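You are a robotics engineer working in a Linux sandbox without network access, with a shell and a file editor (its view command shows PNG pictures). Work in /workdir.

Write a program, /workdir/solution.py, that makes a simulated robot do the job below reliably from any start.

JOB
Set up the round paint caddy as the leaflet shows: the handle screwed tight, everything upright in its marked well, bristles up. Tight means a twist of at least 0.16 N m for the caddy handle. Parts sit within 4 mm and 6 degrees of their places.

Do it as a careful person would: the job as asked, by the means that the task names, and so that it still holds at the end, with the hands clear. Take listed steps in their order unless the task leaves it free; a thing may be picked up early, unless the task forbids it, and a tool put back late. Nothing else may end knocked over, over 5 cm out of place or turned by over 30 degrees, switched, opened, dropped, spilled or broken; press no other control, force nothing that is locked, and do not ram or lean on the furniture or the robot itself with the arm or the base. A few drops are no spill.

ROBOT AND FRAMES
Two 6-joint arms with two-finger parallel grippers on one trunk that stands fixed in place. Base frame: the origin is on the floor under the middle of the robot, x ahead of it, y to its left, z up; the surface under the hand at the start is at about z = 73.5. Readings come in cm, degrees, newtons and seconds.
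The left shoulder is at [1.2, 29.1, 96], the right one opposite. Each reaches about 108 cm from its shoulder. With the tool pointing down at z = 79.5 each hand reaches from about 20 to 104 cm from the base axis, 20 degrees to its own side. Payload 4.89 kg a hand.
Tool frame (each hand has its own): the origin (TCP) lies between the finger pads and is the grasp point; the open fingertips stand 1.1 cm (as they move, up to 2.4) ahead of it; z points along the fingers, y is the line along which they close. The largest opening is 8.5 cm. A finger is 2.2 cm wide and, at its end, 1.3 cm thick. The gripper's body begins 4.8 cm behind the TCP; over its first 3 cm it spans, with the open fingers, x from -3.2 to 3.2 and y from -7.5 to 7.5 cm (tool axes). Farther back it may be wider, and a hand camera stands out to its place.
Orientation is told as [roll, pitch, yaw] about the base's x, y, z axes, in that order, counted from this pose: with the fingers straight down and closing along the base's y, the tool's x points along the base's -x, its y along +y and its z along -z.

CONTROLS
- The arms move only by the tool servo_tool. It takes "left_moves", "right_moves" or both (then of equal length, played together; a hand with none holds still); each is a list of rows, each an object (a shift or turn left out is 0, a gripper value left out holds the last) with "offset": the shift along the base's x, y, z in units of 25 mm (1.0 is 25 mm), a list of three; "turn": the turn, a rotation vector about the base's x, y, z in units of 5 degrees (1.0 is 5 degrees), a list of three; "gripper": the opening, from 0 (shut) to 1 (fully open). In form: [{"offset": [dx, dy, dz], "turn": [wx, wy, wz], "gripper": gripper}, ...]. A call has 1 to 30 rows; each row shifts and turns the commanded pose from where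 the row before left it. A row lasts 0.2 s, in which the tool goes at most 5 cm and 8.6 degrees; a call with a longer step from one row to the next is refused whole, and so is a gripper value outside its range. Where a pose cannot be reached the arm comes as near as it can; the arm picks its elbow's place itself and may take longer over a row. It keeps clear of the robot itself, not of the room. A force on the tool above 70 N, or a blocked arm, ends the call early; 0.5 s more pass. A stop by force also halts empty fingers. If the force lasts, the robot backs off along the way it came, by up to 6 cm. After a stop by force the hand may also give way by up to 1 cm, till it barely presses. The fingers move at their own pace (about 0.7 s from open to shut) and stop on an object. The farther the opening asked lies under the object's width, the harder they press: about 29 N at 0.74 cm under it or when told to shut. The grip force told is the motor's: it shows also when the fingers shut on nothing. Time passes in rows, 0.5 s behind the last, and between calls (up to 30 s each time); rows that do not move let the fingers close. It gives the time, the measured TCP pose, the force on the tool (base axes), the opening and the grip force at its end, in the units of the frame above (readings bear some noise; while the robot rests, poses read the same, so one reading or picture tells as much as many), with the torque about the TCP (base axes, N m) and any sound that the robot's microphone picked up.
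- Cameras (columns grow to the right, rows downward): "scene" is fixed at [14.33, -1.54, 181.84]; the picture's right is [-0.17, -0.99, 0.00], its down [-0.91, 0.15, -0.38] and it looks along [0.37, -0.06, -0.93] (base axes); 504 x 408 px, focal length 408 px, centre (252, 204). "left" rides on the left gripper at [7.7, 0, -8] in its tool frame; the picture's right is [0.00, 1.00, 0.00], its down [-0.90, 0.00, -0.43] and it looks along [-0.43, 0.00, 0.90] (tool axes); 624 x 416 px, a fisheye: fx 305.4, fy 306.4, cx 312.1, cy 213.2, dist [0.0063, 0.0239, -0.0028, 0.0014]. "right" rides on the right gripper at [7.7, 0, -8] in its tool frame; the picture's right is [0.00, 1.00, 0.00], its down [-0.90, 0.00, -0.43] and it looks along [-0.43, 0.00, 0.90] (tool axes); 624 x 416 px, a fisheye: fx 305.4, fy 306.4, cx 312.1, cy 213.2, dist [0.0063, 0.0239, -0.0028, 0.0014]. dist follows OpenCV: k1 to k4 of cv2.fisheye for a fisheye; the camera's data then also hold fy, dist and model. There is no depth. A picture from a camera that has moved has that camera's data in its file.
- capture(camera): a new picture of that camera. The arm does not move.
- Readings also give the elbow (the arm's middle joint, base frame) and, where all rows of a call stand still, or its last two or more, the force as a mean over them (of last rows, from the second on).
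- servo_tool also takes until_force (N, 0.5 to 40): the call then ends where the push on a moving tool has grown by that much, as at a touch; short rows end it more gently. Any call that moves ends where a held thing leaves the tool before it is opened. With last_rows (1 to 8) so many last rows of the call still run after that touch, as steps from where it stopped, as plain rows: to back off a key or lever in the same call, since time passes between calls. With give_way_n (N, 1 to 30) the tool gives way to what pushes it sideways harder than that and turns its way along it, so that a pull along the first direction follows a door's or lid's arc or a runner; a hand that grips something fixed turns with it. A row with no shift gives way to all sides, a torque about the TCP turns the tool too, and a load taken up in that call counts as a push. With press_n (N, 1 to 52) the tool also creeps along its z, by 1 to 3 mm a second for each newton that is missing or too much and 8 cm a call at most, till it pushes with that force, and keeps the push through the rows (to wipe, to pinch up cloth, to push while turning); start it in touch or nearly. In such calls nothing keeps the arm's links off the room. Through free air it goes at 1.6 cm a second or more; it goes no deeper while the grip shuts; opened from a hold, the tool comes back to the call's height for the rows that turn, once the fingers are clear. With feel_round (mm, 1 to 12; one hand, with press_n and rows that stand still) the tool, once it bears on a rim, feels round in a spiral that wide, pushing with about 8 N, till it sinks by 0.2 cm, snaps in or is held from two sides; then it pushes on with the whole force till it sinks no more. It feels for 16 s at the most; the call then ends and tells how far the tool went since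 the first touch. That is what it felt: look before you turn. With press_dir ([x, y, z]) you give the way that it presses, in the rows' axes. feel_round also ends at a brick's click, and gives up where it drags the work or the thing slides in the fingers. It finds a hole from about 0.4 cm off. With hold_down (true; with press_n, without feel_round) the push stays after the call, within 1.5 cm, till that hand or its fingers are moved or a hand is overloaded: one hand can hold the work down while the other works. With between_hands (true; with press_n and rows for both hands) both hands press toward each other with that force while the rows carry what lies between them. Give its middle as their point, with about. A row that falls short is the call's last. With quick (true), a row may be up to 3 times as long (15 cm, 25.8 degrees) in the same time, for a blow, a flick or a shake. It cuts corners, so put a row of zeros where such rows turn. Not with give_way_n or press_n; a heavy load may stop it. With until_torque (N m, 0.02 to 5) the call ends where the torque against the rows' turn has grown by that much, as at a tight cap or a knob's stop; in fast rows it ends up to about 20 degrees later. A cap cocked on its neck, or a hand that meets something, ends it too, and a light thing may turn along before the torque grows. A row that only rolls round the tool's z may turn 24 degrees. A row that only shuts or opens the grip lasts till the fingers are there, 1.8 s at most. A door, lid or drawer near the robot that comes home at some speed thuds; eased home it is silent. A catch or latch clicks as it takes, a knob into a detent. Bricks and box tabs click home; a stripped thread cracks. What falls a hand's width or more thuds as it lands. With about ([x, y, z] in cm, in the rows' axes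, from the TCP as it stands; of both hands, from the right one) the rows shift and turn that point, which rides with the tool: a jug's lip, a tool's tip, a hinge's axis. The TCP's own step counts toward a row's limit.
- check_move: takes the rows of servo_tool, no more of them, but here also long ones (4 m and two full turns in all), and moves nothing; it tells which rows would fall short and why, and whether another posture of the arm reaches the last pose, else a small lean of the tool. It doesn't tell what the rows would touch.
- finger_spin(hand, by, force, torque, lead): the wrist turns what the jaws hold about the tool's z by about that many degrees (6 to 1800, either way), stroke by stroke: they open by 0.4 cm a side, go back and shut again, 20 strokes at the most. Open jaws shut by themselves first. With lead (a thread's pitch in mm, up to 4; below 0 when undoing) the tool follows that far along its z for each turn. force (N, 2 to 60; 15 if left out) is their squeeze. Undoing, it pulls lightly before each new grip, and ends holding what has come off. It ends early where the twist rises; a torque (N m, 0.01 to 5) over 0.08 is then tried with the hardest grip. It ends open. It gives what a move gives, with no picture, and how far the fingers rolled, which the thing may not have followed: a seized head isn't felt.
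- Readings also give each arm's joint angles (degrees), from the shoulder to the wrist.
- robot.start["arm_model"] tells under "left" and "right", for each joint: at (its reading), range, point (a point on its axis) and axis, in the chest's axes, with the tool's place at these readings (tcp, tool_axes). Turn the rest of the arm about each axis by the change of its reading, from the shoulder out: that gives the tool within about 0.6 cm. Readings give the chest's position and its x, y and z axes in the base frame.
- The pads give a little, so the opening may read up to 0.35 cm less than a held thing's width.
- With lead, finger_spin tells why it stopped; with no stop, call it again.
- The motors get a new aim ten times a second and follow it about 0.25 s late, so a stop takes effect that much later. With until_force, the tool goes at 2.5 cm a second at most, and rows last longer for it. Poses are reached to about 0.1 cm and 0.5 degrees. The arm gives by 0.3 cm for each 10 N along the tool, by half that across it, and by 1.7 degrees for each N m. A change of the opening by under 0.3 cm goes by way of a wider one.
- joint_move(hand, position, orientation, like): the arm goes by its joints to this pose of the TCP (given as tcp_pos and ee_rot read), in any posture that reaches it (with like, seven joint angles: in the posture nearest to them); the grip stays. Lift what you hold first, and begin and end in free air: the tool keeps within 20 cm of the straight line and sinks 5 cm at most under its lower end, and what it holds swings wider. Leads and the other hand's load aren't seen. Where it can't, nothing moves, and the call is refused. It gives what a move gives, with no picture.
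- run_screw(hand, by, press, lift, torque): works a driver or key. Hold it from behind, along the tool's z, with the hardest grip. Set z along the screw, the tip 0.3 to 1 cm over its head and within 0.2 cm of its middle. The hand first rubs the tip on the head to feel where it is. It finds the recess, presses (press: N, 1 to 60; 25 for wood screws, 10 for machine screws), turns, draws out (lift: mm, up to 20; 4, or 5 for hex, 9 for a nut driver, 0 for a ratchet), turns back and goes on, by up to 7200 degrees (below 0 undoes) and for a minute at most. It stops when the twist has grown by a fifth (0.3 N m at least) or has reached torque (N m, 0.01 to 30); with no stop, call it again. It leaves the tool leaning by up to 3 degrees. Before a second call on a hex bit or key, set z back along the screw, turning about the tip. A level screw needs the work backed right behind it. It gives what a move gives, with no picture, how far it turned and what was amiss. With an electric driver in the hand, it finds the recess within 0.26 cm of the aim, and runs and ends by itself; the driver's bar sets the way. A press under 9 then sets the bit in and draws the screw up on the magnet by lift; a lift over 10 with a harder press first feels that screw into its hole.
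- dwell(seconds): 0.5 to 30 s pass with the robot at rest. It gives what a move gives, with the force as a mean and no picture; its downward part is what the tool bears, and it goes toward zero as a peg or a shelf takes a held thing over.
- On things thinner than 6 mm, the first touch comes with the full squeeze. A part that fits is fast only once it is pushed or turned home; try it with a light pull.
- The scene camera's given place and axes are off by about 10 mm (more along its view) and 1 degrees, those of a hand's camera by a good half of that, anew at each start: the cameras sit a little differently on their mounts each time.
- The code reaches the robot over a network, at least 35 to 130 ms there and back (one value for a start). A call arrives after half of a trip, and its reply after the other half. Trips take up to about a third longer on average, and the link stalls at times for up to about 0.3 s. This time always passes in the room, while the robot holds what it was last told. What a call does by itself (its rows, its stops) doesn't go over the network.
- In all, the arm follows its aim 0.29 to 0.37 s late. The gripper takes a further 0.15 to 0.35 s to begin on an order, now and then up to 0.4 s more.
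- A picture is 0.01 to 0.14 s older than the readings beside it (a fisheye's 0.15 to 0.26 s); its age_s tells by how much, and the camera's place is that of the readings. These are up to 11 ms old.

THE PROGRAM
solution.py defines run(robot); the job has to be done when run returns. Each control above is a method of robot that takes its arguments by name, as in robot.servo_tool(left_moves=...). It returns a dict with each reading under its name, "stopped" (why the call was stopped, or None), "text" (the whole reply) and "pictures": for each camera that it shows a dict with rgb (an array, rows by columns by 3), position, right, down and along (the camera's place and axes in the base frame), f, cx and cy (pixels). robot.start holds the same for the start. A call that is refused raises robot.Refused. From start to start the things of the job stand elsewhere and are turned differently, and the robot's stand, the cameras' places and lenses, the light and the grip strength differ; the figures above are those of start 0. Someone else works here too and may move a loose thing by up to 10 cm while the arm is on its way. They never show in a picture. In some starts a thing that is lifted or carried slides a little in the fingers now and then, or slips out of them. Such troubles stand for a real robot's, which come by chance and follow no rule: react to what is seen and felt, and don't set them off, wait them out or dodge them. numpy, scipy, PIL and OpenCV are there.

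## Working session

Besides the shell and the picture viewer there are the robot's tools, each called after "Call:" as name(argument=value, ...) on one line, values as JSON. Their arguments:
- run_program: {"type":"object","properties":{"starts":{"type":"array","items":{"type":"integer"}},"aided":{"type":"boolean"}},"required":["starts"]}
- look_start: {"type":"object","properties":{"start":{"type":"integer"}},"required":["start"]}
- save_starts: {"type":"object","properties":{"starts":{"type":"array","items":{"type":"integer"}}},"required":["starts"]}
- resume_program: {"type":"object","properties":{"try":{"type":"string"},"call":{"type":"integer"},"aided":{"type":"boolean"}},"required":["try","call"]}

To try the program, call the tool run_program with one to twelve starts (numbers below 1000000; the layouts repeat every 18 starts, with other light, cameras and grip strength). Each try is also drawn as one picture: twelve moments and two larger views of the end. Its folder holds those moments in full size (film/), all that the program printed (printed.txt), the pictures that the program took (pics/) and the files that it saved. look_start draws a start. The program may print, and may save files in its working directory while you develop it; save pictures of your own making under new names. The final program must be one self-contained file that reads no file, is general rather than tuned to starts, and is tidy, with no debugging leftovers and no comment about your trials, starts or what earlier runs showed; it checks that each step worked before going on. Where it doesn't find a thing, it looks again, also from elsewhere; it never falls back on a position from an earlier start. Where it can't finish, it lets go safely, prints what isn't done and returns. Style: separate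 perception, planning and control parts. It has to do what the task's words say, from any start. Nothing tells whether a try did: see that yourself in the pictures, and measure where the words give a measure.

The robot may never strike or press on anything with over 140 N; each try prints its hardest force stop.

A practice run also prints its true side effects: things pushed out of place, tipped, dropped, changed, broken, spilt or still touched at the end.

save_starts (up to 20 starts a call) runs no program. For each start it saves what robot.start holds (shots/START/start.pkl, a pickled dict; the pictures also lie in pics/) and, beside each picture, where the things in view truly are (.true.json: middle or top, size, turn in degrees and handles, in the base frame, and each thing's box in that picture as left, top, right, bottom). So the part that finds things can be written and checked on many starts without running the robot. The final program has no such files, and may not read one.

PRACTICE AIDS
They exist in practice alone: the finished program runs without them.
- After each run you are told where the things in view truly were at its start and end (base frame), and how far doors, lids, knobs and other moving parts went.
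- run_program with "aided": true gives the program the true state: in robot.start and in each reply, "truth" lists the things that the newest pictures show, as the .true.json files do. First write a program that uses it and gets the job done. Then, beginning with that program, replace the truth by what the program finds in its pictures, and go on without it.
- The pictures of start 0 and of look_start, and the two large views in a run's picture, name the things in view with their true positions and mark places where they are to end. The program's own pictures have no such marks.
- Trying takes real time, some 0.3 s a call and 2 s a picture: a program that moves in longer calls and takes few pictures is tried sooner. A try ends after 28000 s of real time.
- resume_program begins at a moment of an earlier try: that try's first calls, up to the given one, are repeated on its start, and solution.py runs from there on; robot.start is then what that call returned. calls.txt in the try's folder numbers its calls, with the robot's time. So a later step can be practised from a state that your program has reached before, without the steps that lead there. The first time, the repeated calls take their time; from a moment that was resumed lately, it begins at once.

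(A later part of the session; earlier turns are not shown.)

```bash
cd /workdir; cat src/p2*.py
```

```text
# ======================================================================================
# Planning: what the arms reach, and what they would touch
# ======================================================================================

@dataclass
class Posture:
    """An arm with its elbow up: its joints' places, from the shoulder to the wrist."""
    chain: list
    stretch: float                  # from the shoulder to the forearm's end
    roll: float                     # the last joint
    bend: float                     # the last but one, 0 with the tool square to the elbow's axis

    @property
    def strain(self):
        """How awkward the posture is; infinite if the arm cannot take it."""
        if not (26.0 < self.stretch < 81.0 and abs(self.roll) < 166.0 and abs(self.bend) < 68.0):
            return np.inf
        return (0.5 * max(0.0, self.stretch - 76.0) + 0.2 * max(0.0, 34.0 - self.stretch)
                + (self.roll / 130.0) ** 2 + (self.bend / 55.0) ** 2)


def posture(hand, tool):
    side = SIDE[hand]
    base = BASE_AXIS * (1.0, side, 1.0)
    wrist = tool.place - TOOL_LENGTH * tool.z
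    span = max(length((wrist - base)[:2]), WRIST_OFFSET + 0.1)
    ahead = heading(bearing(wrist - base) + side * np.degrees(np.arcsin(WRIST_OFFSET / span)))
    across = cross(Z, ahead)
    link = unit(cross(tool.z, across))
    inward = -side * WRIST_OFFSET * across
    forearm_end = wrist - WRIST_LINK * link - inward
    stretch = float(length(forearm_end - base))
    cosine = (stretch ** 2 + UPPER_ARM ** 2 - FOREARM ** 2) / (2 * stretch * UPPER_ARM)
    elbow = base + UPPER_ARM * turn(-across * np.degrees(np.arccos(np.clip(cosine, -1, 1)))) @ unit(forearm_end - base)
    roll = np.degrees(np.arctan2(cross(link, tool.x) @ tool.z, -link @ tool.x))
    return Posture([base + inward, elbow + inward, elbow, forearm_end, forearm_end + inward, wrist],
                   stretch, float(roll), float(np.degrees(np.arcsin(np.clip(tool.z @ across, -1, 1)))))


LINK_RADII = (6.5, 6.5, 5.0, 5.0, 5.0)


def arm_solids(hand, tool, opening):
    """A whole arm as an obstacle."""
    chain = posture(hand, tool).chain
    links = [rod(a - 5.0 * unit(b - a), b + 5.0 * unit(b - a), r) for a, b, r in zip(chain, chain[1:], LINK_RADII)]
    return links + [solid.moved(tool) for solid in hand_solids(opening)]


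@lru_cache(maxsize=None)
def hand_points(opening):
    return np.vstack([solid.surface(0.7 if index < 8 else 1.5) for index, solid in enumerate(hand_solids(opening))])


def clearance(hand, tools, opening, obstacles, load=None, enough=4.0):
    """The least room that the arm, the hand and its load (points in the tool's frame) have at these poses."""
    local = hand_points(round(opening, 1))
    if load is not None:
        local = np.vstack([local, load])
    least = enough
    for tool in tools:
        chain = np.array(posture(hand, tool).chain[2:])
        spine = (chain[:-1] + np.linspace(0.0, 1.0, 8)[:, None, None] * np.diff(chain, axis=0)).reshape(-1, 3)
        least = min(least, gap(tool @ local, obstacles, least), gap(spine, obstacles, least + 6.0) - 6.0)
        if least < 0.0:
            break
    return least


def sweep(hand, start, end, shares=None):
    """Poses on the straight way between two, with the wrist rolling the way that its joint allows."""
    swing = turn_vector(turn_onto(start.z, end.z))
    twist = turn_vector(start.axes.T @ turn(-swing) @ end.axes)[2]
    wanted = posture(hand, start).roll - posture(hand, end).roll
    twist = wanted + wrapped(twist - wanted)
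    if shares is None:
        steps = max(length(end.place - start.place) / 2.5, np.hypot(length(swing), twist) / 12.0)
        shares = np.linspace(0.0, 1.0, int(steps) + 2)[1:]
    return [Pose(start.place + s * (end.place - start.place), turn(swing * s) @ start.axes @ turn(Z * twist * s))
            for s in shares]


def strain(hand, *tools):
    return max(posture(hand, tool).strain for tool in tools)


def camera_pose(place, yaw, dip):
    """The tool pose that puts the hand's camera at a place, looking `dip` degrees under the horizon."""
    axes = tool_axes(yaw, 64.5 - dip)
    return Pose(np.array(place) - axes @ CAMERA_IN_TOOL.place, axes)


def parked(hand):
    return Pose((48.0, SIDE[hand] * 52.0, 107.0), FINGERS_DOWN)


@lru_cache(maxsize=None)
def parked_arm(hand):
    return arm_solids(hand, parked(hand), FULL_OPENING)


def within_reach(hand, tool):
    """The pose, with the wrist leaning toward the shoulder as far as it takes for the arm to reach it."""
    hinge = cross(unit((tool.place - BASE_AXIS * (1.0, SIDE[hand], 1.0)) * (1.0, 1.0, 0.0)), Z)
    leaning = (Pose(tool.place, turn(hinge * lean) @ tool.axes) for lean in (0.0, 10.0, 20.0, 30.0))
    return next((pose for pose in leaning if posture(hand, pose).stretch < 80.5), tool)


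ROUTE_ROOM = 1.8


def route(hand, start, goal, opening, obstacles, avoid=(), load=None):
    """The corners of a low, clear way that leads up, across and down, or None if there is none.
    What is to be avoided counts only on the way across."""
    def clear(corners, solids, room):
        tools = [tool for a, b in zip(corners, corners[1:]) for tool in sweep(hand, a, b)]
        return (strain(hand, *tools) < np.inf
                and all(clearance(hand, [tool], opening, solids, load, room + 0.01) > room for tool in tools[::-1]))

    def way_up(end, room, height):
        for back in (0.0 * X, -5.0 * X, -6.0 * end.z, -10.0 * X, -12.0 * end.z, -16.0 * X, 8.0 * Y, -8.0 * Y):
            aside = end.shifted(back)
            top = within_reach(hand, aside.at_height(max(height, aside.place[2])))
            for corners in ([end, top], [end, aside, top])[:1 + back.any()]:
                if clear([top, top], across, ROUTE_ROOM) and clear(corners, obstacles, room):
                    return corners
        return None

    across = [*obstacles, *avoid]
    rooms = [clearance(hand, [end], opening, obstacles, load, 1.1) * 0.9 - 0.02 for end in (start, goal)]
    ways = []
    for height in np.arange(min(start.place[2], goal.place[2]), 122.0, 2.5):
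        if ways and height > min(ways)[0]:
            break
        up, down = (way_up(end, room, height) for end, room in zip((start, goal), rooms))
        if up and down and clear([up[-1], down[-1]], across, ROUTE_ROOM):
            detour = sum(length((way[-1].place - way[0].place)[:2]) + len(way) - 2 for way in (up, down))
            ways.append((height + detour, height, up[1:] + down[::-1]))
    return min(ways)[2] if ways else None


def vantages(hand, target, sights, distance, obstacles):
    """Tool poses from which the hand's camera looks at a target, for those of the sights (yaw and dip)
    that the arm can take and that nothing blocks."""
    for yaw, dip in sights:
        back = Z * np.sin(np.radians(dip)) - heading(yaw) * np.cos(np.radians(dip))
        tool = camera_pose(target + distance * back, yaw, dip)
        if strain(hand, tool) < 4.0 and clearance(hand, [tool], FULL_OPENING, obstacles) > 2.5:
            if gap(target + back * np.arange(7.0, distance)[:, None], obstacles) > 0.3:
                yield tool


# ======================================================================================
# Planning: grasps and transfers
# ======================================================================================

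STANDOFF = 7.0                      # from where the fingers come in, and to where they go back
HOVER = 3.0                         # of a part over its well or the stud
GRIP_HEIGHTS = {                    # where on a part the fingers may take it, the best first
    "handle": (10.4, 9.8), "beaker": (5.7, 4.3), "pot": (5.8, 4.5), "jar": (5.7, 4.7),
    "glitter": (7.3, 6.3), "metallic": (7.3, 6.3),
    "wide chip brush": (12.9,), "narrow chip brush": (12.9,), "round brush": (12.9,),
}
AWKWARD = 6.0                       # a hold that costs more is worth a detour
GIVING_HEIGHTS = (6.0, 4.7, 7.2)         # on a brush's handle, to pass it to the other hand


@dataclass
class Hold:
    """A hand at a part."""
    hand: str
    part: Part
    pose: Pose                      # the part's
    tool: Pose
    cost: float = 0.0

    @cached_property
    def held(self):
        """The part's pose in the tool's frame once the pads have centred and squared it."""
        loose = self.tool.inverse() @ self.pose
        height = -loose.place @ loose.z
        axis = unit(loose.z * (1.0, 0.0, 1.0))
        wide = loose.y
        if self.part.flat:
            wide = max((Y, -Y, cross(axis, Y), -cross(axis, Y)), key=lambda side: side @ loose.y)
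        return Pose((loose @ (Z * height)) * (1.0, 0.0, 1.0) - height * axis, axes_from(axis, wide))

    @cached_property
    def width(self):
        """The part's width between the pads."""
        pads = self.held.inverse() @ np.array([(x, 0.0, z) for x in (-0.8, 0.8) for z in (-1.4, 1.8)])
        heights = np.linspace(pads[:, 2].min(), pads[:, 2].max(), 12)
        on_flats = self.part.flat and abs(self.held.y[1]) < 0.7
        return 2.0 * float((self.part.half_depth if on_flats else self.part.half_width)(heights).max())

    @property
    def opening(self):
        """The opening with which the fingers come and go."""
        return self.width + (0.9 if self.part.is_brush else 1.6)

    @property
    def load(self):
        """Points of the part's surface in the tool's frame."""
        return self.held @ surface_of(self.part)

    def at(self, pose):
        """The same grasp with the part in another pose."""
        return Hold(self.hand, self.part, pose, pose @ self.held.inverse())


def grasp(hand, part, pose, height, lean, spin):
    """A hold whose fingers meet the part's axis at a height and lean away from it, drawn back as far as it
    takes to keep the fingertips off the table, or None if they would then miss the part."""
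    hold = Hold(hand, part, pose, pose @ Pose(Z * height, tool_axes(spin, lean)))
    tool, reach = hold.tool, fingertip_reach(hold.width)
    tips = np.array(list(product((-1.1, 1.1), np.array([-0.5, 0.5]) * hold.opening + (-1.3, 1.3), [reach])))
    back = max((TABLE_Z + 0.02 - (tool @ tips)[:, 2].min()) / max(-tool.z[2], 0.1), 0.0)
    if part.is_brush and lean > 50.0:
        back = max(back, reach - 0.75)
    if back > reach - 0.2:
        return None
    return Hold(hand, part, pose, tool.drawn_back(back), 1.2 / (reach - back) + lean / 40.0 * upright(pose))


def lifted(scene, hold):
    """The tool's pose with the part just free of what it rests on or in."""
    foot = hold.pose.place
    if length((foot - scene.caddy.place)[:2]) > CADDY_RADIUS or hold.pose.z[2] < 0.8:
        return hold.tool.drawn_back(0.8 / max(-hold.tool.z[2], 0.4))
    return hold.tool.shifted(Z * (CADDY_TOP + STUD_HEIGHT * (hold.part is HANDLE) + HOVER - foot[2]))


def best_hold(scene, holds, limit=np.inf):
    """The hold that suits the arm best and has most room for the fingers' way and the part's, or None."""
    def effort(hold):
        return hold.cost + strain(hold.hand, hold.tool, hold.tool.drawn_back(STANDOFF), lifted(scene, hold))

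    best = None
    for cost, hold in sorted(((effort(hold), hold) for hold in holds if hold), key=lambda pair: pair[0]):
        if cost >= limit:
            break
        hand, tool = hold.hand, hold.tool
        things = scene.things([hold.part]) + scene.supports()[:1] + parked_arm(OTHER[hand])
        way_in = [tool.drawn_back(back) for back in np.linspace(0.0, STANDOFF, 5)]
        room = clearance(hand, way_in, hold.opening, things, enough=1.4)
        if room > 0.25:
            room = clearance(hand, sweep(hand, tool, lifted(scene, hold)), hold.width, things, enough=room)
        cost += 1.3 / max(room, 0.01) - 1.3 / 1.4
        if room > 0.25 and cost < limit and all(clearance(hand, [tool], opening, scene.supports(), enough=1.0) > 0.0
                                                for opening in (hold.width, hold.opening)):
            best, limit = Hold(hand, hold.part, hold.pose, tool, cost), cost
    return best


def pick_options(scene, part, hand, heights, leans):
    """For each height and lean, the best hold on a part where it is."""
    pose, others = scene.loose[part], scene.parts([part])
    spins = [spin for spin in range(0, 360, 2 if part.is_brush else 15) if not part.flat or (spin + 14) % 90 <= 28]
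    for (rank, height), lean in product(enumerate(heights), leans):
        holds = [grasp(hand, part, pose, height, lean, spin) for spin in spins
                 if (pose.axes @ tool_axes(spin, lean))[2, 2] < -0.3]
        for hold in filter(None, holds):
            hold.cost += 1.5 * rank + 1.5 * (1.0 + hold.tool.z[2]) + 4.0 * abs(hold.tool.y[2])
            eye = hold.tool.drawn_back(STANDOFF) @ CAMERA_IN_TOOL.place
            hold.cost += 1.5 - gap(np.linspace(eye, pose @ (Z * part.height / 2), 16)[:-2], others, 1.5)
        hold = best_hold(scene, holds)
        if hold:
            yield hold


def placement(scene, hold, pose, limit=np.inf):
    """The best way to bring a part, held like this, into a pose."""
    return best_hold(scene, [hold.at(pose.spun(spin)) for spin in range(0, 360, 180 if hold.part.flat else 15)], limit)


def seating(scene, hold, limit=np.inf):
    if hold.part is HANDLE and angle_between(hold.held.z, -Z) > 3.0:
        return None                 # it is screwed in about the fingers' direction
    return placement(scene, hold, scene.caddy @ seat_of(hold.part), limit)


def can_carry(scene, start, end):
    hand, part = start.hand, start.part
    obstacles = scene.things([part]) + scene.supports()
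    return bool(route(hand, lifted(scene, start), lifted(scene, end), start.width, obstacles, load=start.load))


def plan_direct(scene, part, limit):
    """The hold with which one hand can take a part and seat it, or None."""
    plans = []
    for leans in ((0, 15, 30), (45, 60)):
        for hand in HANDS:
            for pick in pick_options(scene, part, hand, GRIP_HEIGHTS[part.kind], leans):
                place = seating(scene, pick, min([cost + 3.0 for cost, _, _ in plans] + [limit]) - pick.cost)
                if place:
                    plans.append((pick.cost + place.cost, pick, place))
        for _, pick, place in sorted(plans, key=lambda plan: plan[0]):
            if can_carry(scene, pick, place):
                return pick
    return None


def taking_holds(scene, part, hand):
    """The holds on a brush's head with which a hand can seat it, the best first."""
    seat, holds = scene.caddy @ seat_of(part), []
    for lean in (0, 10, 20, 30, 40, 50):
        hold = seating(scene, grasp(hand, part, seat, GRIP_HEIGHTS[part.kind][0], lean, 90))
        if hold:
            hold.cost += lean / 40.0
            holds.append(hold)
    return sorted(holds, key=lambda hold: hold.cost)


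def plan_meeting(scene, giving):
    """Where a brush, held like this, can be passed to the other hand, low over bare table.
    Gives the two holds there, or None."""
    part, giver, taker = giving.part, giving.hand, OTHER[giving.hand]
    obstacles = scene.things([part]) + scene.supports()
    gives = []
    for ahead, aside, height, swing, slope, spin in product(
            (10.0, 17.0), (20.0, 27.0), (88.0, 94.0), (-30, 0, 30, 60), (35, 55), range(0, 360, 30)):
        middle = np.array([scene.corner.place[0] + ahead, scene.caddy.place[1] + SIDE[giver] * aside, height])
        axis = heading(SIDE[taker] * (90 + swing)) * np.cos(np.radians(slope)) + Z * np.sin(np.radians(slope))
        give = giving.at(Pose(middle - axis * part.height / 2, axes_from(axis, X)).spun(spin))
        if give.tool.z[2] < -0.3:
            give.cost = strain(giver, give.tool) + (height + ahead / 2) / 10.0
            gives += [give] * bool(give.cost < np.inf)
    for taking in taking_holds(scene, part, taker)[:3]:
        crosswise = 0.0 if part.flat else bearing(giving.held.axes[1]) - bearing(taking.held.axes[1]) + 90.0
        pairs = [(give, taking.at(give.pose.spun(crosswise + half))) for give in gives for half in (0.0, 180.0)]
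        for give, take in sorted(pairs, key=lambda pair: pair[0].cost + strain(taker, pair[1].tool))[:40]:
            ways = [[hold.tool.drawn_back(back) for back in (0.0, 4.0, STANDOFF + 2.0)] for hold in (give, take)]
            if (strain(giver, *ways[0]) + strain(taker, *ways[1]) < np.inf
                    and clearance(giver, ways[0], give.opening, obstacles, give.load) > 2.5
                    and clearance(taker, ways[1], take.opening, obstacles) > 2.5
                    and clearance(taker, ways[1], take.opening, arm_solids(giver, give.tool, give.opening)) > 1.0):
                if can_carry(scene, take, taking):
                    return give, take
                break
    return None


def plan_passing(scene, part, limit):
    """The hold with which one hand can take a brush to pass it to the other, or None."""
    picks = []
    for hand in HANDS:
        for taking in taking_holds(scene, part, OTHER[hand])[:1]:
            if taking.cost < limit:
                options = pick_options(scene, part, hand, GIVING_HEIGHTS, [90])
                picks += [(pick.cost + taking.cost, pick) for pick in options]
    for _, pick in sorted(picks, key=lambda option: option[0])[:4]:
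        meeting = plan_meeting(scene, pick)
        if meeting and can_carry(scene, pick, meeting[0]):
            return pick
    return None


def plan_pick(scene, part, limit=AWKWARD):
    """The hold with which to begin, if the part can be seated without being set down on the way."""
    return (plan_passing if part.is_brush else plan_direct)(scene, part, limit)


def resting_poses(scene, part):
    """Poses for a part on bare table, those with most room and nearest to the caddy's front first."""
    others = scene.things([part]) + scene.supports()[:1] + scene.rails
    spots = scene.corner @ level_grid((7.0, -100.0), (27.0, -10.0), 3.0, 0.0).reshape(-1, 3)
    room = np.min([solid.distance(spots + Z) for solid in others], axis=0)
    chosen = []
    for spot in spots[np.argsort(length(spots - scene.caddy.place + 10.0 * X) - 3.0 * np.minimum(room, 11.0))]:
        if len(chosen) < 8 and all(length(spot - other) > 7.0 for other in chosen):
            chosen.append(spot)
            poses = [Pose(spot)] if not part.is_brush else [
                Pose(spot + Z * BRUSH_HALF_THICK - axis * part.height / 2, axes_from(axis, cross(axis, Z)))
                for axis in (-Y, Y)]
            yield from (pose for pose in poses if gap(pose @ surface_of(part), others) > 2.5)


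def setting_down(scene, hold, pose):
    """The best way to leave a held part in a resting pose; a brush may have to be let go with its head raised."""
    if not hold.part.is_brush:
        return placement(scene, hold, pose)
    holds = []
    for slope, spin in product((0.0, 15.0, 30.0), range(0, 360, 30 if hold.part.flat else 6)):
        if hold.part.flat and spin % 180 == 90:
            continue                # on its edge it might stay standing
        laid = hold.at(Pose(pose.place, turn(cross(pose.z, Z) * slope) @ pose.axes).spun(spin))
        lowest = (laid.tool @ np.vstack([hold.load, hand_points(round(hold.opening, 1))]))[:, 2].min()
        laid = hold.at(laid.pose.shifted(Z * (TABLE_Z + 0.1 - lowest)))
        laid.cost = 3.0 * ((laid.pose @ (Z * hold.part.height / 2))[2] - TABLE_Z) + 4.0 * abs(laid.tool.y[2])
        holds.append(laid)
    return best_hold(scene, holds)


def plan_relay(scene, part):
    """A hold with which a part can be taken, and a pose on the table from which it can be seated, or None."""
    heights = GIVING_HEIGHTS[:2] + GRIP_HEIGHTS[part.kind] if part.is_brush else GRIP_HEIGHTS[part.kind]
    picks = [pick for hand in HANDS for pick in pick_options(scene, part, hand, heights, range(0, 91, 15))]
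    for pose in resting_poses(scene, part):
        for pick in sorted(picks, key=lambda pick: pick.cost)[:12]:
            place = setting_down(scene, pick, pose)
            if place and can_carry(scene, pick, place):
                if plan_pick(scene.supposing(part, pose), part):
                    return pick, pose
                break
    return None


def plan_transfer(scene, part):
    """The next move of a part: the hold that takes it, and the pose to leave it in, or None for its seat.
    Gives None if no hand can take it."""
    pick = plan_pick(scene, part)
    transfer = (pick, None) if pick else plan_relay(scene, part) or (plan_pick(scene, part, 100.0), None)
    return transfer if transfer[0] else None


def plan_showing(scene, hold):
    """Where to hold a part so that the other hand sees it from the side. Gives the two tool poses."""
    hand, watcher = hold.hand, OTHER[hold.hand]
    obstacles = scene.things([hold.part]) + scene.supports() + [scene.headroom()]
    across = -90.0 * SIDE[watcher]
    for aside, swing, half in product((20.0, 8.0, -4.0), (0.0, -25.0, 25.0), (0.0, 180.0)):
        foot = (scene.corner.place[0] + 9.0, scene.caddy.place[1] + SIDE[hand] * aside, TABLE_Z + TALLEST_VESSEL + 3.0)
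        shown = hold.at(Pose(foot).spun(across + swing + half - bearing(hold.held.axes[1])))
        if strain(hand, shown.tool) < 2.5 and clearance(hand, [shown.tool], hold.width, obstacles, hold.load) > 2.0:
            sights = product((across + swing, across + swing - 25.0, across + swing + 25.0), (25.0, 40.0))
            others = obstacles + arm_solids(hand, shown.tool, hold.width)
            for tool in vantages(watcher, shown.pose @ (Z * 3.0), sights, 24.0, others):
                return shown.tool, tool
    raise Trouble(f"the {hold.part.name} cannot be shown to the other hand")
```

```bash
cd /workdir; cat src/p3*.py
```

```text
# ======================================================================================
# Control: moves and readings
# ======================================================================================

ROW_SHIFT, ROW_TURN, MOST_ROWS = 2.5, 5.0, 30


class Arm:
    """One arm. It keeps count of the commanded pose, from which the robot counts each row."""

    def __init__(self, body, hand):
        self.body, self.hand = body, hand
        self.mount = np.zeros(6)
        self.aim = self.tool
        self.hold = None            # on the part that it carries
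        self.imprint = None         # how its own camera saw that part when the hold was last known

    def reading(self, name):
        return np.array(self.body.state[f"{self.hand}_{name}"], float)

    @property
    def tool(self):
        angles = Rotation.from_euler("xyz", self.reading("ee_rot"), degrees=True)
        return Pose(self.reading("tcp_pos"), angles.as_matrix() @ FINGERS_DOWN)

    @property
    def opening(self):
        return float(self.reading("opening"))

    def carried(self):
        """The part in the fingers, as solids in the room."""
        return [solid.moved(self.tool @ self.hold.held) for solid in self.hold.part.solids()] if self.hold else []

    def play(self, rows, **options):
        """Plays rows. Gives the reason if the robot stopped early."""
        stopped = None
        while rows and not stopped:
            stopped = self.body.call("servo_tool", **{f"{self.hand}_moves": rows[:MOST_ROWS]}, **options)
            rows = rows[MOST_ROWS:]
        if not stopped and length(self.tool.place - self.aim.place) > 1.2:
            stopped = "the arm fell short"
        if stopped or not same_pose(self.tool, self.aim, 0.25):
            self.aim = self.tool
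        return stopped

    def rows_to(self, goal, stride):
        """Rows for a straight way that begins and ends gently; `stride` is the longest row."""
        way = [self.aim] + sweep(self.hand, self.aim, goal)
        turned = sum(length(turn_vector(b.axes @ a.axes.T)) for a, b in zip(way, way[1:]))
        count = max(length(goal.place - self.aim.place) / stride, turned / min(7.5, 3.0 * stride))
        speeds = np.ones(1) if count < 0.5 else np.r_[0.4, np.ones(int(np.ceil(count - 0.8))), 0.4]
        rows = []
        for pose in sweep(self.hand, self.aim, goal, np.cumsum(speeds) / speeds.sum()):
            rows.append({"offset": ((pose.place - self.aim.place) / ROW_SHIFT).tolist(),
                         "turn": (turn_vector(pose.axes @ self.aim.axes.T) / ROW_TURN).tolist()})
            self.aim = pose
        return rows

    def move(self, *goals, stride=4.0, opening=None, **options):
        """Goes through the goals, pausing at each corner. Gives the reason if the robot stopped early."""
        rows = [row for goal in goals for row in self.rows_to(goal, stride) + [{}]][:-1]
        if opening is not None:
            rows[0]["gripper"] = opening / FULL_OPENING
        return self.play(rows, **options)

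    def settle(self, goal, point=(0.0, 0.0, 0.0)):
        """Moves to a goal in free air and corrects until a point that rides with the tool is in its place."""
        for _ in range(4):
            if length(self.tool @ point - goal @ point) < 0.07 and angle_between(self.tool.x, goal.x) < 0.8:
                self.aim = goal
                return
            self.aim = self.tool
            self.move(goal, stride=1.5)

    def grip(self, opening):
        self.play([{"gripper": float(np.clip(opening / FULL_OPENING, 0.0, 1.0))}])

    def screw(self, angle, torque):
        """Screws what is between the fingers in or, with an angle below 0, out, until the twist rises to the torque.
        Gives whether it did, and how far the fingers rolled."""
        rolled = 0.0
        for _ in range(6):
            by = float(np.copysign(min(abs(angle) - rolled, 1800.0), angle))
            self.body.call("finger_spin", hand=self.hand, by=by, force=20.0, torque=torque, lead=float(np.sign(angle)))
            self.aim, rolled = self.tool, rolled + abs(self.body.state["fingers rolled"])
            tight = "rose to the torque" in self.body.state["text"]
            if tight or rolled > abs(angle) - 30.0:
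                break
        return tight, rolled

    def look(self):
        self.body.call("dwell", seconds=0.5)
        picture = self.body.robot.capture(camera=self.hand)["pictures"][self.hand]
        other = self.body.arms[OTHER[self.hand]]
        other_hand = [solid.moved(other.tool) for solid in hand_solids(other.opening)]
        return View(picture, self.hand, self.tool, self.opening, self.mount, other_hand)


class Body:
    """The robot with its latest readings."""

    def __init__(self, robot):
        self.robot, self.state = robot, robot.start
        self.arms = {hand: Arm(self, hand) for hand in HANDS}

    def call(self, control, **arguments):
        try:
            self.state = getattr(self.robot, control)(**arguments)
        except self.robot.Refused as refusal:
            for arm in self.arms.values():
                arm.aim = arm.tool
            raise Trouble(f"{control} was refused: {refusal}") from refusal
        return self.state["stopped"]


# ======================================================================================
# Control: skills
# ======================================================================================

SCREWING_TORQUE = 0.22              # N m; tight is 0.16
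THREAD_TURN = 1450.0                # from where the handle's thread takes until it is home
NUDGES = [np.zeros(3)] + [heading(angle) * size for size, angles in (
    (0.0, [0]), (0.17, [0, 180, 90, 270]), (0.3, [45, 225, 135, 315])) for angle in angles]


class Worker:
    """Moves the arms among the things of a scene, and keeps the scene up to date."""

    def __init__(self, body, scene):
        self.arms, self.scene = body.arms, scene
        self.table_colours = {}
        self.lost_at = {}           # part: the place at which it was lost

    def other(self, arm):
        return self.arms[OTHER[arm.hand]]

    # ---- looking

    def balance(self, view):
        scene = self.scene
        blockers = scene.blockers() + view.other_hand + self.arms[view.hand].carried()
        colour = table_colour(view, table_points(scene.corner, scene.caddy, 1.5), blockers)
        if colour is not None:
            self.table_colours[view.hand] = colour
        if view.hand in self.table_colours:
            view.balance(self.table_colours[view.hand])
        return view

    def look(self, arm):
        return self.balance(arm.look())

    def look_around(self, target, count, distance=30.0):
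        """Pictures of a place from several sides, taken with the free hand that is nearer to it."""
        views = []
        for hand in sorted(HANDS, key=lambda hand: -SIDE[hand] * target[1]):
            arm = self.arms[hand]
            if not arm.hold and len(views) < count:
                self.park(self.other(arm))
                sights = [(yaw, dip) for dip in (62, 80, 45) for yaw in (0, 50, -50, 95, -95)]
                for tool in vantages(hand, target, sights, distance, self.obstacles(arm)):
                    if len(views) < count and self.way(arm, tool, FULL_OPENING):
                        self.travel(arm, tool, FULL_OPENING)
                        views.append(self.look(arm))
        return views

    # ---- moving

    def obstacles(self, arm):
        other = self.other(arm)
        return (self.scene.things() + self.scene.supports() + arm_solids(other.hand, other.tool, other.opening)
                + other.carried())

    def way(self, arm, goal, opening):
        """The corners of a clear way to the goal, or None."""
        avoid = [] if arm.hold and not self.scene.missing else [self.scene.headroom()]
        terms = (opening, self.obstacles(arm), avoid, arm.hold.load if arm.hold else None)
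        way = route(arm.hand, arm.aim, goal, *terms)
        for stop in (Pose((52.0, SIDE[arm.hand] * 25.0, 110.0), FINGERS_DOWN), parked(arm.hand)):
            if not way:
                legs = route(arm.hand, arm.aim, stop, *terms), route(arm.hand, stop, goal, *terms)
                way = legs[0] + legs[1] if all(legs) else None
        return way

    def travel(self, arm, goal, opening=None):
        way = self.way(arm, goal, arm.opening if opening is None else opening)
        if not way:
            raise Trouble(f"the {arm.hand} hand has no clear way")
        corners = [b for a, b in zip([arm.aim] + way, way) if not same_pose(a, b)]
        self.go(arm, *(corners or [goal]), stride=2.5 if arm.hold else 4.0, opening=opening)

    def go(self, arm, *goals, **options):
        stopped = arm.move(*goals, **options)
        self.check_load(arm)
        if stopped:
            raise Trouble(f"the {arm.hand} hand was stopped: {stopped}")

    def park(self, arm):
        if not arm.hold and not same_pose(arm.aim, parked(arm.hand), 1.0):
            self.travel(arm, parked(arm.hand))

    # ---- holding

    def check_load(self, arm):
        if arm.hold and arm.opening < 0.3:
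            part, pose = arm.hold.part, arm.tool @ arm.hold.held
            arm.hold = None
            self.lose(part, pose @ (Z * part.height / 2))
            raise Trouble(f"the {part.name} slipped out of the fingers")

    def lose(self, part, place):
        self.scene.forget(part)
        self.scene.missing.add(part)
        self.lost_at[part] = place

    def close_on(self, arm, hold):
        """Comes in along the fingers and shuts them on a part. It backs out if they meet anything else."""
        standoff = hold.tool.drawn_back(STANDOFF)
        arm.settle(standoff)
        arm.move(hold.tool.drawn_back(0.8), stride=0.5, until_force=4.0)
        if length(arm.tool.place - hold.tool.place) < 1.1:
            arm.settle(hold.tool.drawn_back(0.8))
            arm.move(hold.tool, stride=0.2, until_force=4.0)
        if length(arm.tool.place - hold.tool.place) < 0.35:
            arm.grip(0.0)
            if max(0.3, hold.width - 0.6) < arm.opening < hold.width + 0.4:
                arm.hold = Hold(arm.hand, hold.part, hold.pose, arm.tool)
                return
            arm.grip(hold.opening)
        arm.move(standoff, stride=1.5)
        raise Trouble(f"the fingers did not get hold of the {hold.part.name}")

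    def release(self, arm, hold):
        """Lets go of a part and backs away from it."""
        arm.grip(hold.opening)
        arm.hold = None
        self.go(arm, arm.aim.drawn_back(STANDOFF), stride=1.5)

    def imprint(self, arm, view):
        return Imprint(view, arm.hold.load, self.scene.blockers() + view.other_hand)

    def has_slid(self, arm, view):
        return arm.imprint.differs(self.imprint(arm, view))

    def measure_load(self, arm, side_view):
        """Finds anew how a part sits in the fingers, from the hand's own picture and one from the side."""
        hold, view = arm.hold, self.look(arm)
        held, share = locate_held([view, side_view], hold.part, view.tool, hold.held, self.scene.blockers())
        if share < 0.35:
            raise Trouble(f"the {hold.part.name} cannot be made out in the fingers")
        arm.hold = Hold(arm.hand, hold.part, view.tool @ held, view.tool)
        arm.imprint = self.imprint(arm, view)

    def follow_slide(self, arm, view):
        """Finds anew how the load sits in the fingers after it has slid."""
        part, pose = arm.hold.part, view.tool @ arm.hold.held
        sunk = sinkage(view, part, pose, self.scene.blockers())
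        if sunk is None or sunk < 0.15:
            return self.show_load(arm)
        arm.hold = Hold(arm.hand, part, pose.shifted(-sunk * Z), view.tool)
        arm.imprint = self.imprint(arm, view)

    def show_load(self, arm):
        """Lets the other hand look at the load from the side."""
        other = self.other(arm)
        shown, watching = plan_showing(self.scene, arm.hold)
        self.travel(arm, shown)
        self.travel(other, watching, FULL_OPENING)
        self.measure_load(arm, self.look(other))
        self.park(other)

    # ---- the steps of a transfer

    def pick(self, plan):
        arm, part, scene = self.arms[plan.hand], plan.part, self.scene
        self.park(self.other(arm))
        self.travel(arm, plan.tool.drawn_back(STANDOFF), plan.opening)
        missed = set(scene.missing)
        recheck(scene, [self.look(arm)], part)
        for gone in scene.missing - missed:
            if length(scene.loose[gone].place - plan.pose.place) < 25.0:
                raise Trouble(f"the {gone.name} is no longer where it was")
        pose = scene.loose[part]
        hold = Hold(arm.hand, part, pose, pose @ plan.pose.inverse() @ plan.tool)
        if not best_hold(scene, [hold]):
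            raise Trouble(f"there is no room for the fingers at the {part.name}")
        self.close_on(arm, hold)
        scene.forget(part)
        arm.imprint = self.imprint(arm, self.look(arm))
        self.go(arm, lifted(scene, hold), stride=0.6)

    def pass_over(self, giver):
        """Passes a brush to the other hand. Gives that arm."""
        taker, meeting = self.other(giver), plan_meeting(self.scene, giver.hold)
        if not meeting:
            raise Trouble(f"the {giver.hold.part.name} cannot be passed to the other hand")
        give, take = meeting
        self.travel(giver, give.tool)
        self.travel(taker, take.tool.drawn_back(STANDOFF), take.opening)
        self.measure_load(giver, self.look(taker))
        pose = giver.tool @ giver.hold.held
        self.close_on(taker, Hold(taker.hand, take.part, pose, pose @ give.pose.inverse() @ take.tool))
        giver.grip(4.5)
        giver.hold = None
        self.go(giver, giver.aim.drawn_back(STANDOFF + 1.5), stride=1.5)
        self.check_load(taker)
        self.measure_load(taker, self.look(giver))
        self.park(giver)
        return taker

    def set_down(self, arm, pose):
        part = arm.hold.part
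        for _ in range(4):
            place = setting_down(self.scene, arm.hold, pose)
            if not place:
                raise Trouble(f"the {part.name} cannot be set down there")
            self.travel(arm, place.tool.shifted(Z * HOVER))
            view = self.look(arm)
            if part.is_brush or not self.has_slid(arm, view):
                break
            self.follow_slide(arm, view)
        arm.move(place.tool.shifted(-0.2 * Z), stride=0.15, until_force=3.0)
        self.check_load(arm)
        self.scene.note(part, pose)
        self.release(arm, place)
        recheck(self.scene, [self.look(arm)], part)

    def hover_over_seat(self, arm):
        """Brings the load over its seat, and makes sure of where both are. Gives the hold at the seat."""
        scene = self.scene
        for _ in range(8):
            place = seating(scene, arm.hold)
            if not place:
                break
            self.travel(arm, lifted(scene, place))
            view = self.look(arm)
            before = scene.caddy
            if not track_caddy(scene, view, arm.carried()):
                self.find_caddy()
            elif self.has_slid(arm, view):
                self.follow_slide(arm, view)
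            else:
                return arm.hold.at(scene.caddy @ before.inverse() @ place.pose)
        raise Trouble(f"the {arm.hold.part.name} cannot be brought over its place")

    def find_caddy(self):
        if not relocate_caddy(self.scene, self.look_around(self.scene.caddy.place, 3, 36.0)):
            raise Trouble("the caddy cannot be found again")
        for arm in self.arms.values():
            self.park(arm)

    def lower(self, arm, seat, depth):
        """Lowers the load gently through the last `depth` to the tool pose `seat`. Gives how far above it it ends."""
        arm.settle(seat.shifted(Z * (depth + 0.5)), arm.hold.held.place)
        rows = arm.rows_to(seat.shifted(Z * (depth - 0.6)), 0.1) + arm.rows_to(seat, 0.25 if depth > 2.0 else 0.1)
        stopped, left = arm.play(rows, until_force=3.0), depth
        while stopped and 0.25 < (arm.tool.place - seat.place)[2] < left - 0.35:
            left = (arm.tool.place - seat.place)[2]
            stopped = arm.move(arm.aim.at_height(seat.place[2]), stride=0.15, until_force=4.0)
        self.check_load(arm)
        return (arm.tool.place - seat.place)[2]

    def insert(self, arm):
        """Lowers the load into its well or onto the stud. Where it bears on the rim or gives way in the fingers,
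        it is lifted and tried anew."""
        part = arm.hold.part
        depth = STUD_HEIGHT if part is HANDLE else WELL_DEPTH
        for attempt, nudge in enumerate(NUDGES):
            enough = 0.85 if part is HANDLE else 2.4 if attempt else 1.2
            if attempt == 2:
                self.show_load(arm)
            place = self.hover_over_seat(arm)
            above = self.lower(arm, place.tool.shifted(nudge @ place.pose.axes.T), depth)
            if above < enough and not self.has_slid(arm, self.look(arm)):
                return place
            self.go(arm, lifted(self.scene, place), stride=1.0)
        raise Trouble(f"the {part.name} does not go into its place")

    def screw_in(self, arm):
        """Screws the handle tight. If it binds before it can be home, it is unscrewed and taken off."""
        hold, place = arm.hold, self.insert(arm)
        arm.hold = None
        tight, rolled = arm.screw(3.0 * THREAD_TURN, SCREWING_TORQUE)
        if tight and rolled < THREAD_TURN / 3.0:
            arm.screw(-rolled - 360.0, 2.0 * SCREWING_TORQUE)
            arm.grip(0.0)
            arm.hold = hold
            self.go(arm, arm.aim.shifted(Z * (STUD_HEIGHT + HOVER)), stride=0.4, until_force=8.0)
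            raise Trouble("the handle binds on its thread")
        self.scene.note_seated(HANDLE)
        self.go(arm, Pose(arm.aim.place, place.tool.axes).drawn_back(STANDOFF), stride=2.0)
        if not tight:
            self.lose(HANDLE, self.scene.caddy.place)
            raise Trouble("the handle does not get tight")

    def seat(self, arm):
        """Puts the load in its well, lets go, and looks whether it sits there."""
        part, place = arm.hold.part, self.insert(arm)
        self.scene.note_seated(part)
        self.release(arm, place)
        if not sits_well(self.scene, [self.look(arm)], part):
            self.scene.doubt(part)

    def straighten(self, part, pose):
        """Takes a brush that leans in its well by the head, and lets it go upright."""
        holds = [hold for hand in HANDS for hold in taking_holds(self.scene, part, hand)]
        if holds:
            place = min(holds, key=lambda hold: hold.cost)
            arm = self.arms[place.hand]
            leaning = place.at(Pose(pose.place, turn_onto(Z, pose.z) @ place.pose.axes).at_height(place.pose.place[2]))
            self.park(self.other(arm))
            self.travel(arm, leaning.tool.drawn_back(STANDOFF), leaning.opening)
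            self.close_on(arm, leaning)
            arm.move(place.tool.shifted(0.05 * Z), stride=0.1, until_force=8.0)
            self.release(arm, place)

    def put_away(self, arm):
        """Leaves the load on bare table."""
        for pose in resting_poses(self.scene, arm.hold.part):
            if arm.hold and setting_down(self.scene, arm.hold, pose):
                try:
                    self.set_down(arm, pose)
                except Trouble as trouble:
                    print(f"Setting down: {trouble}.")
```

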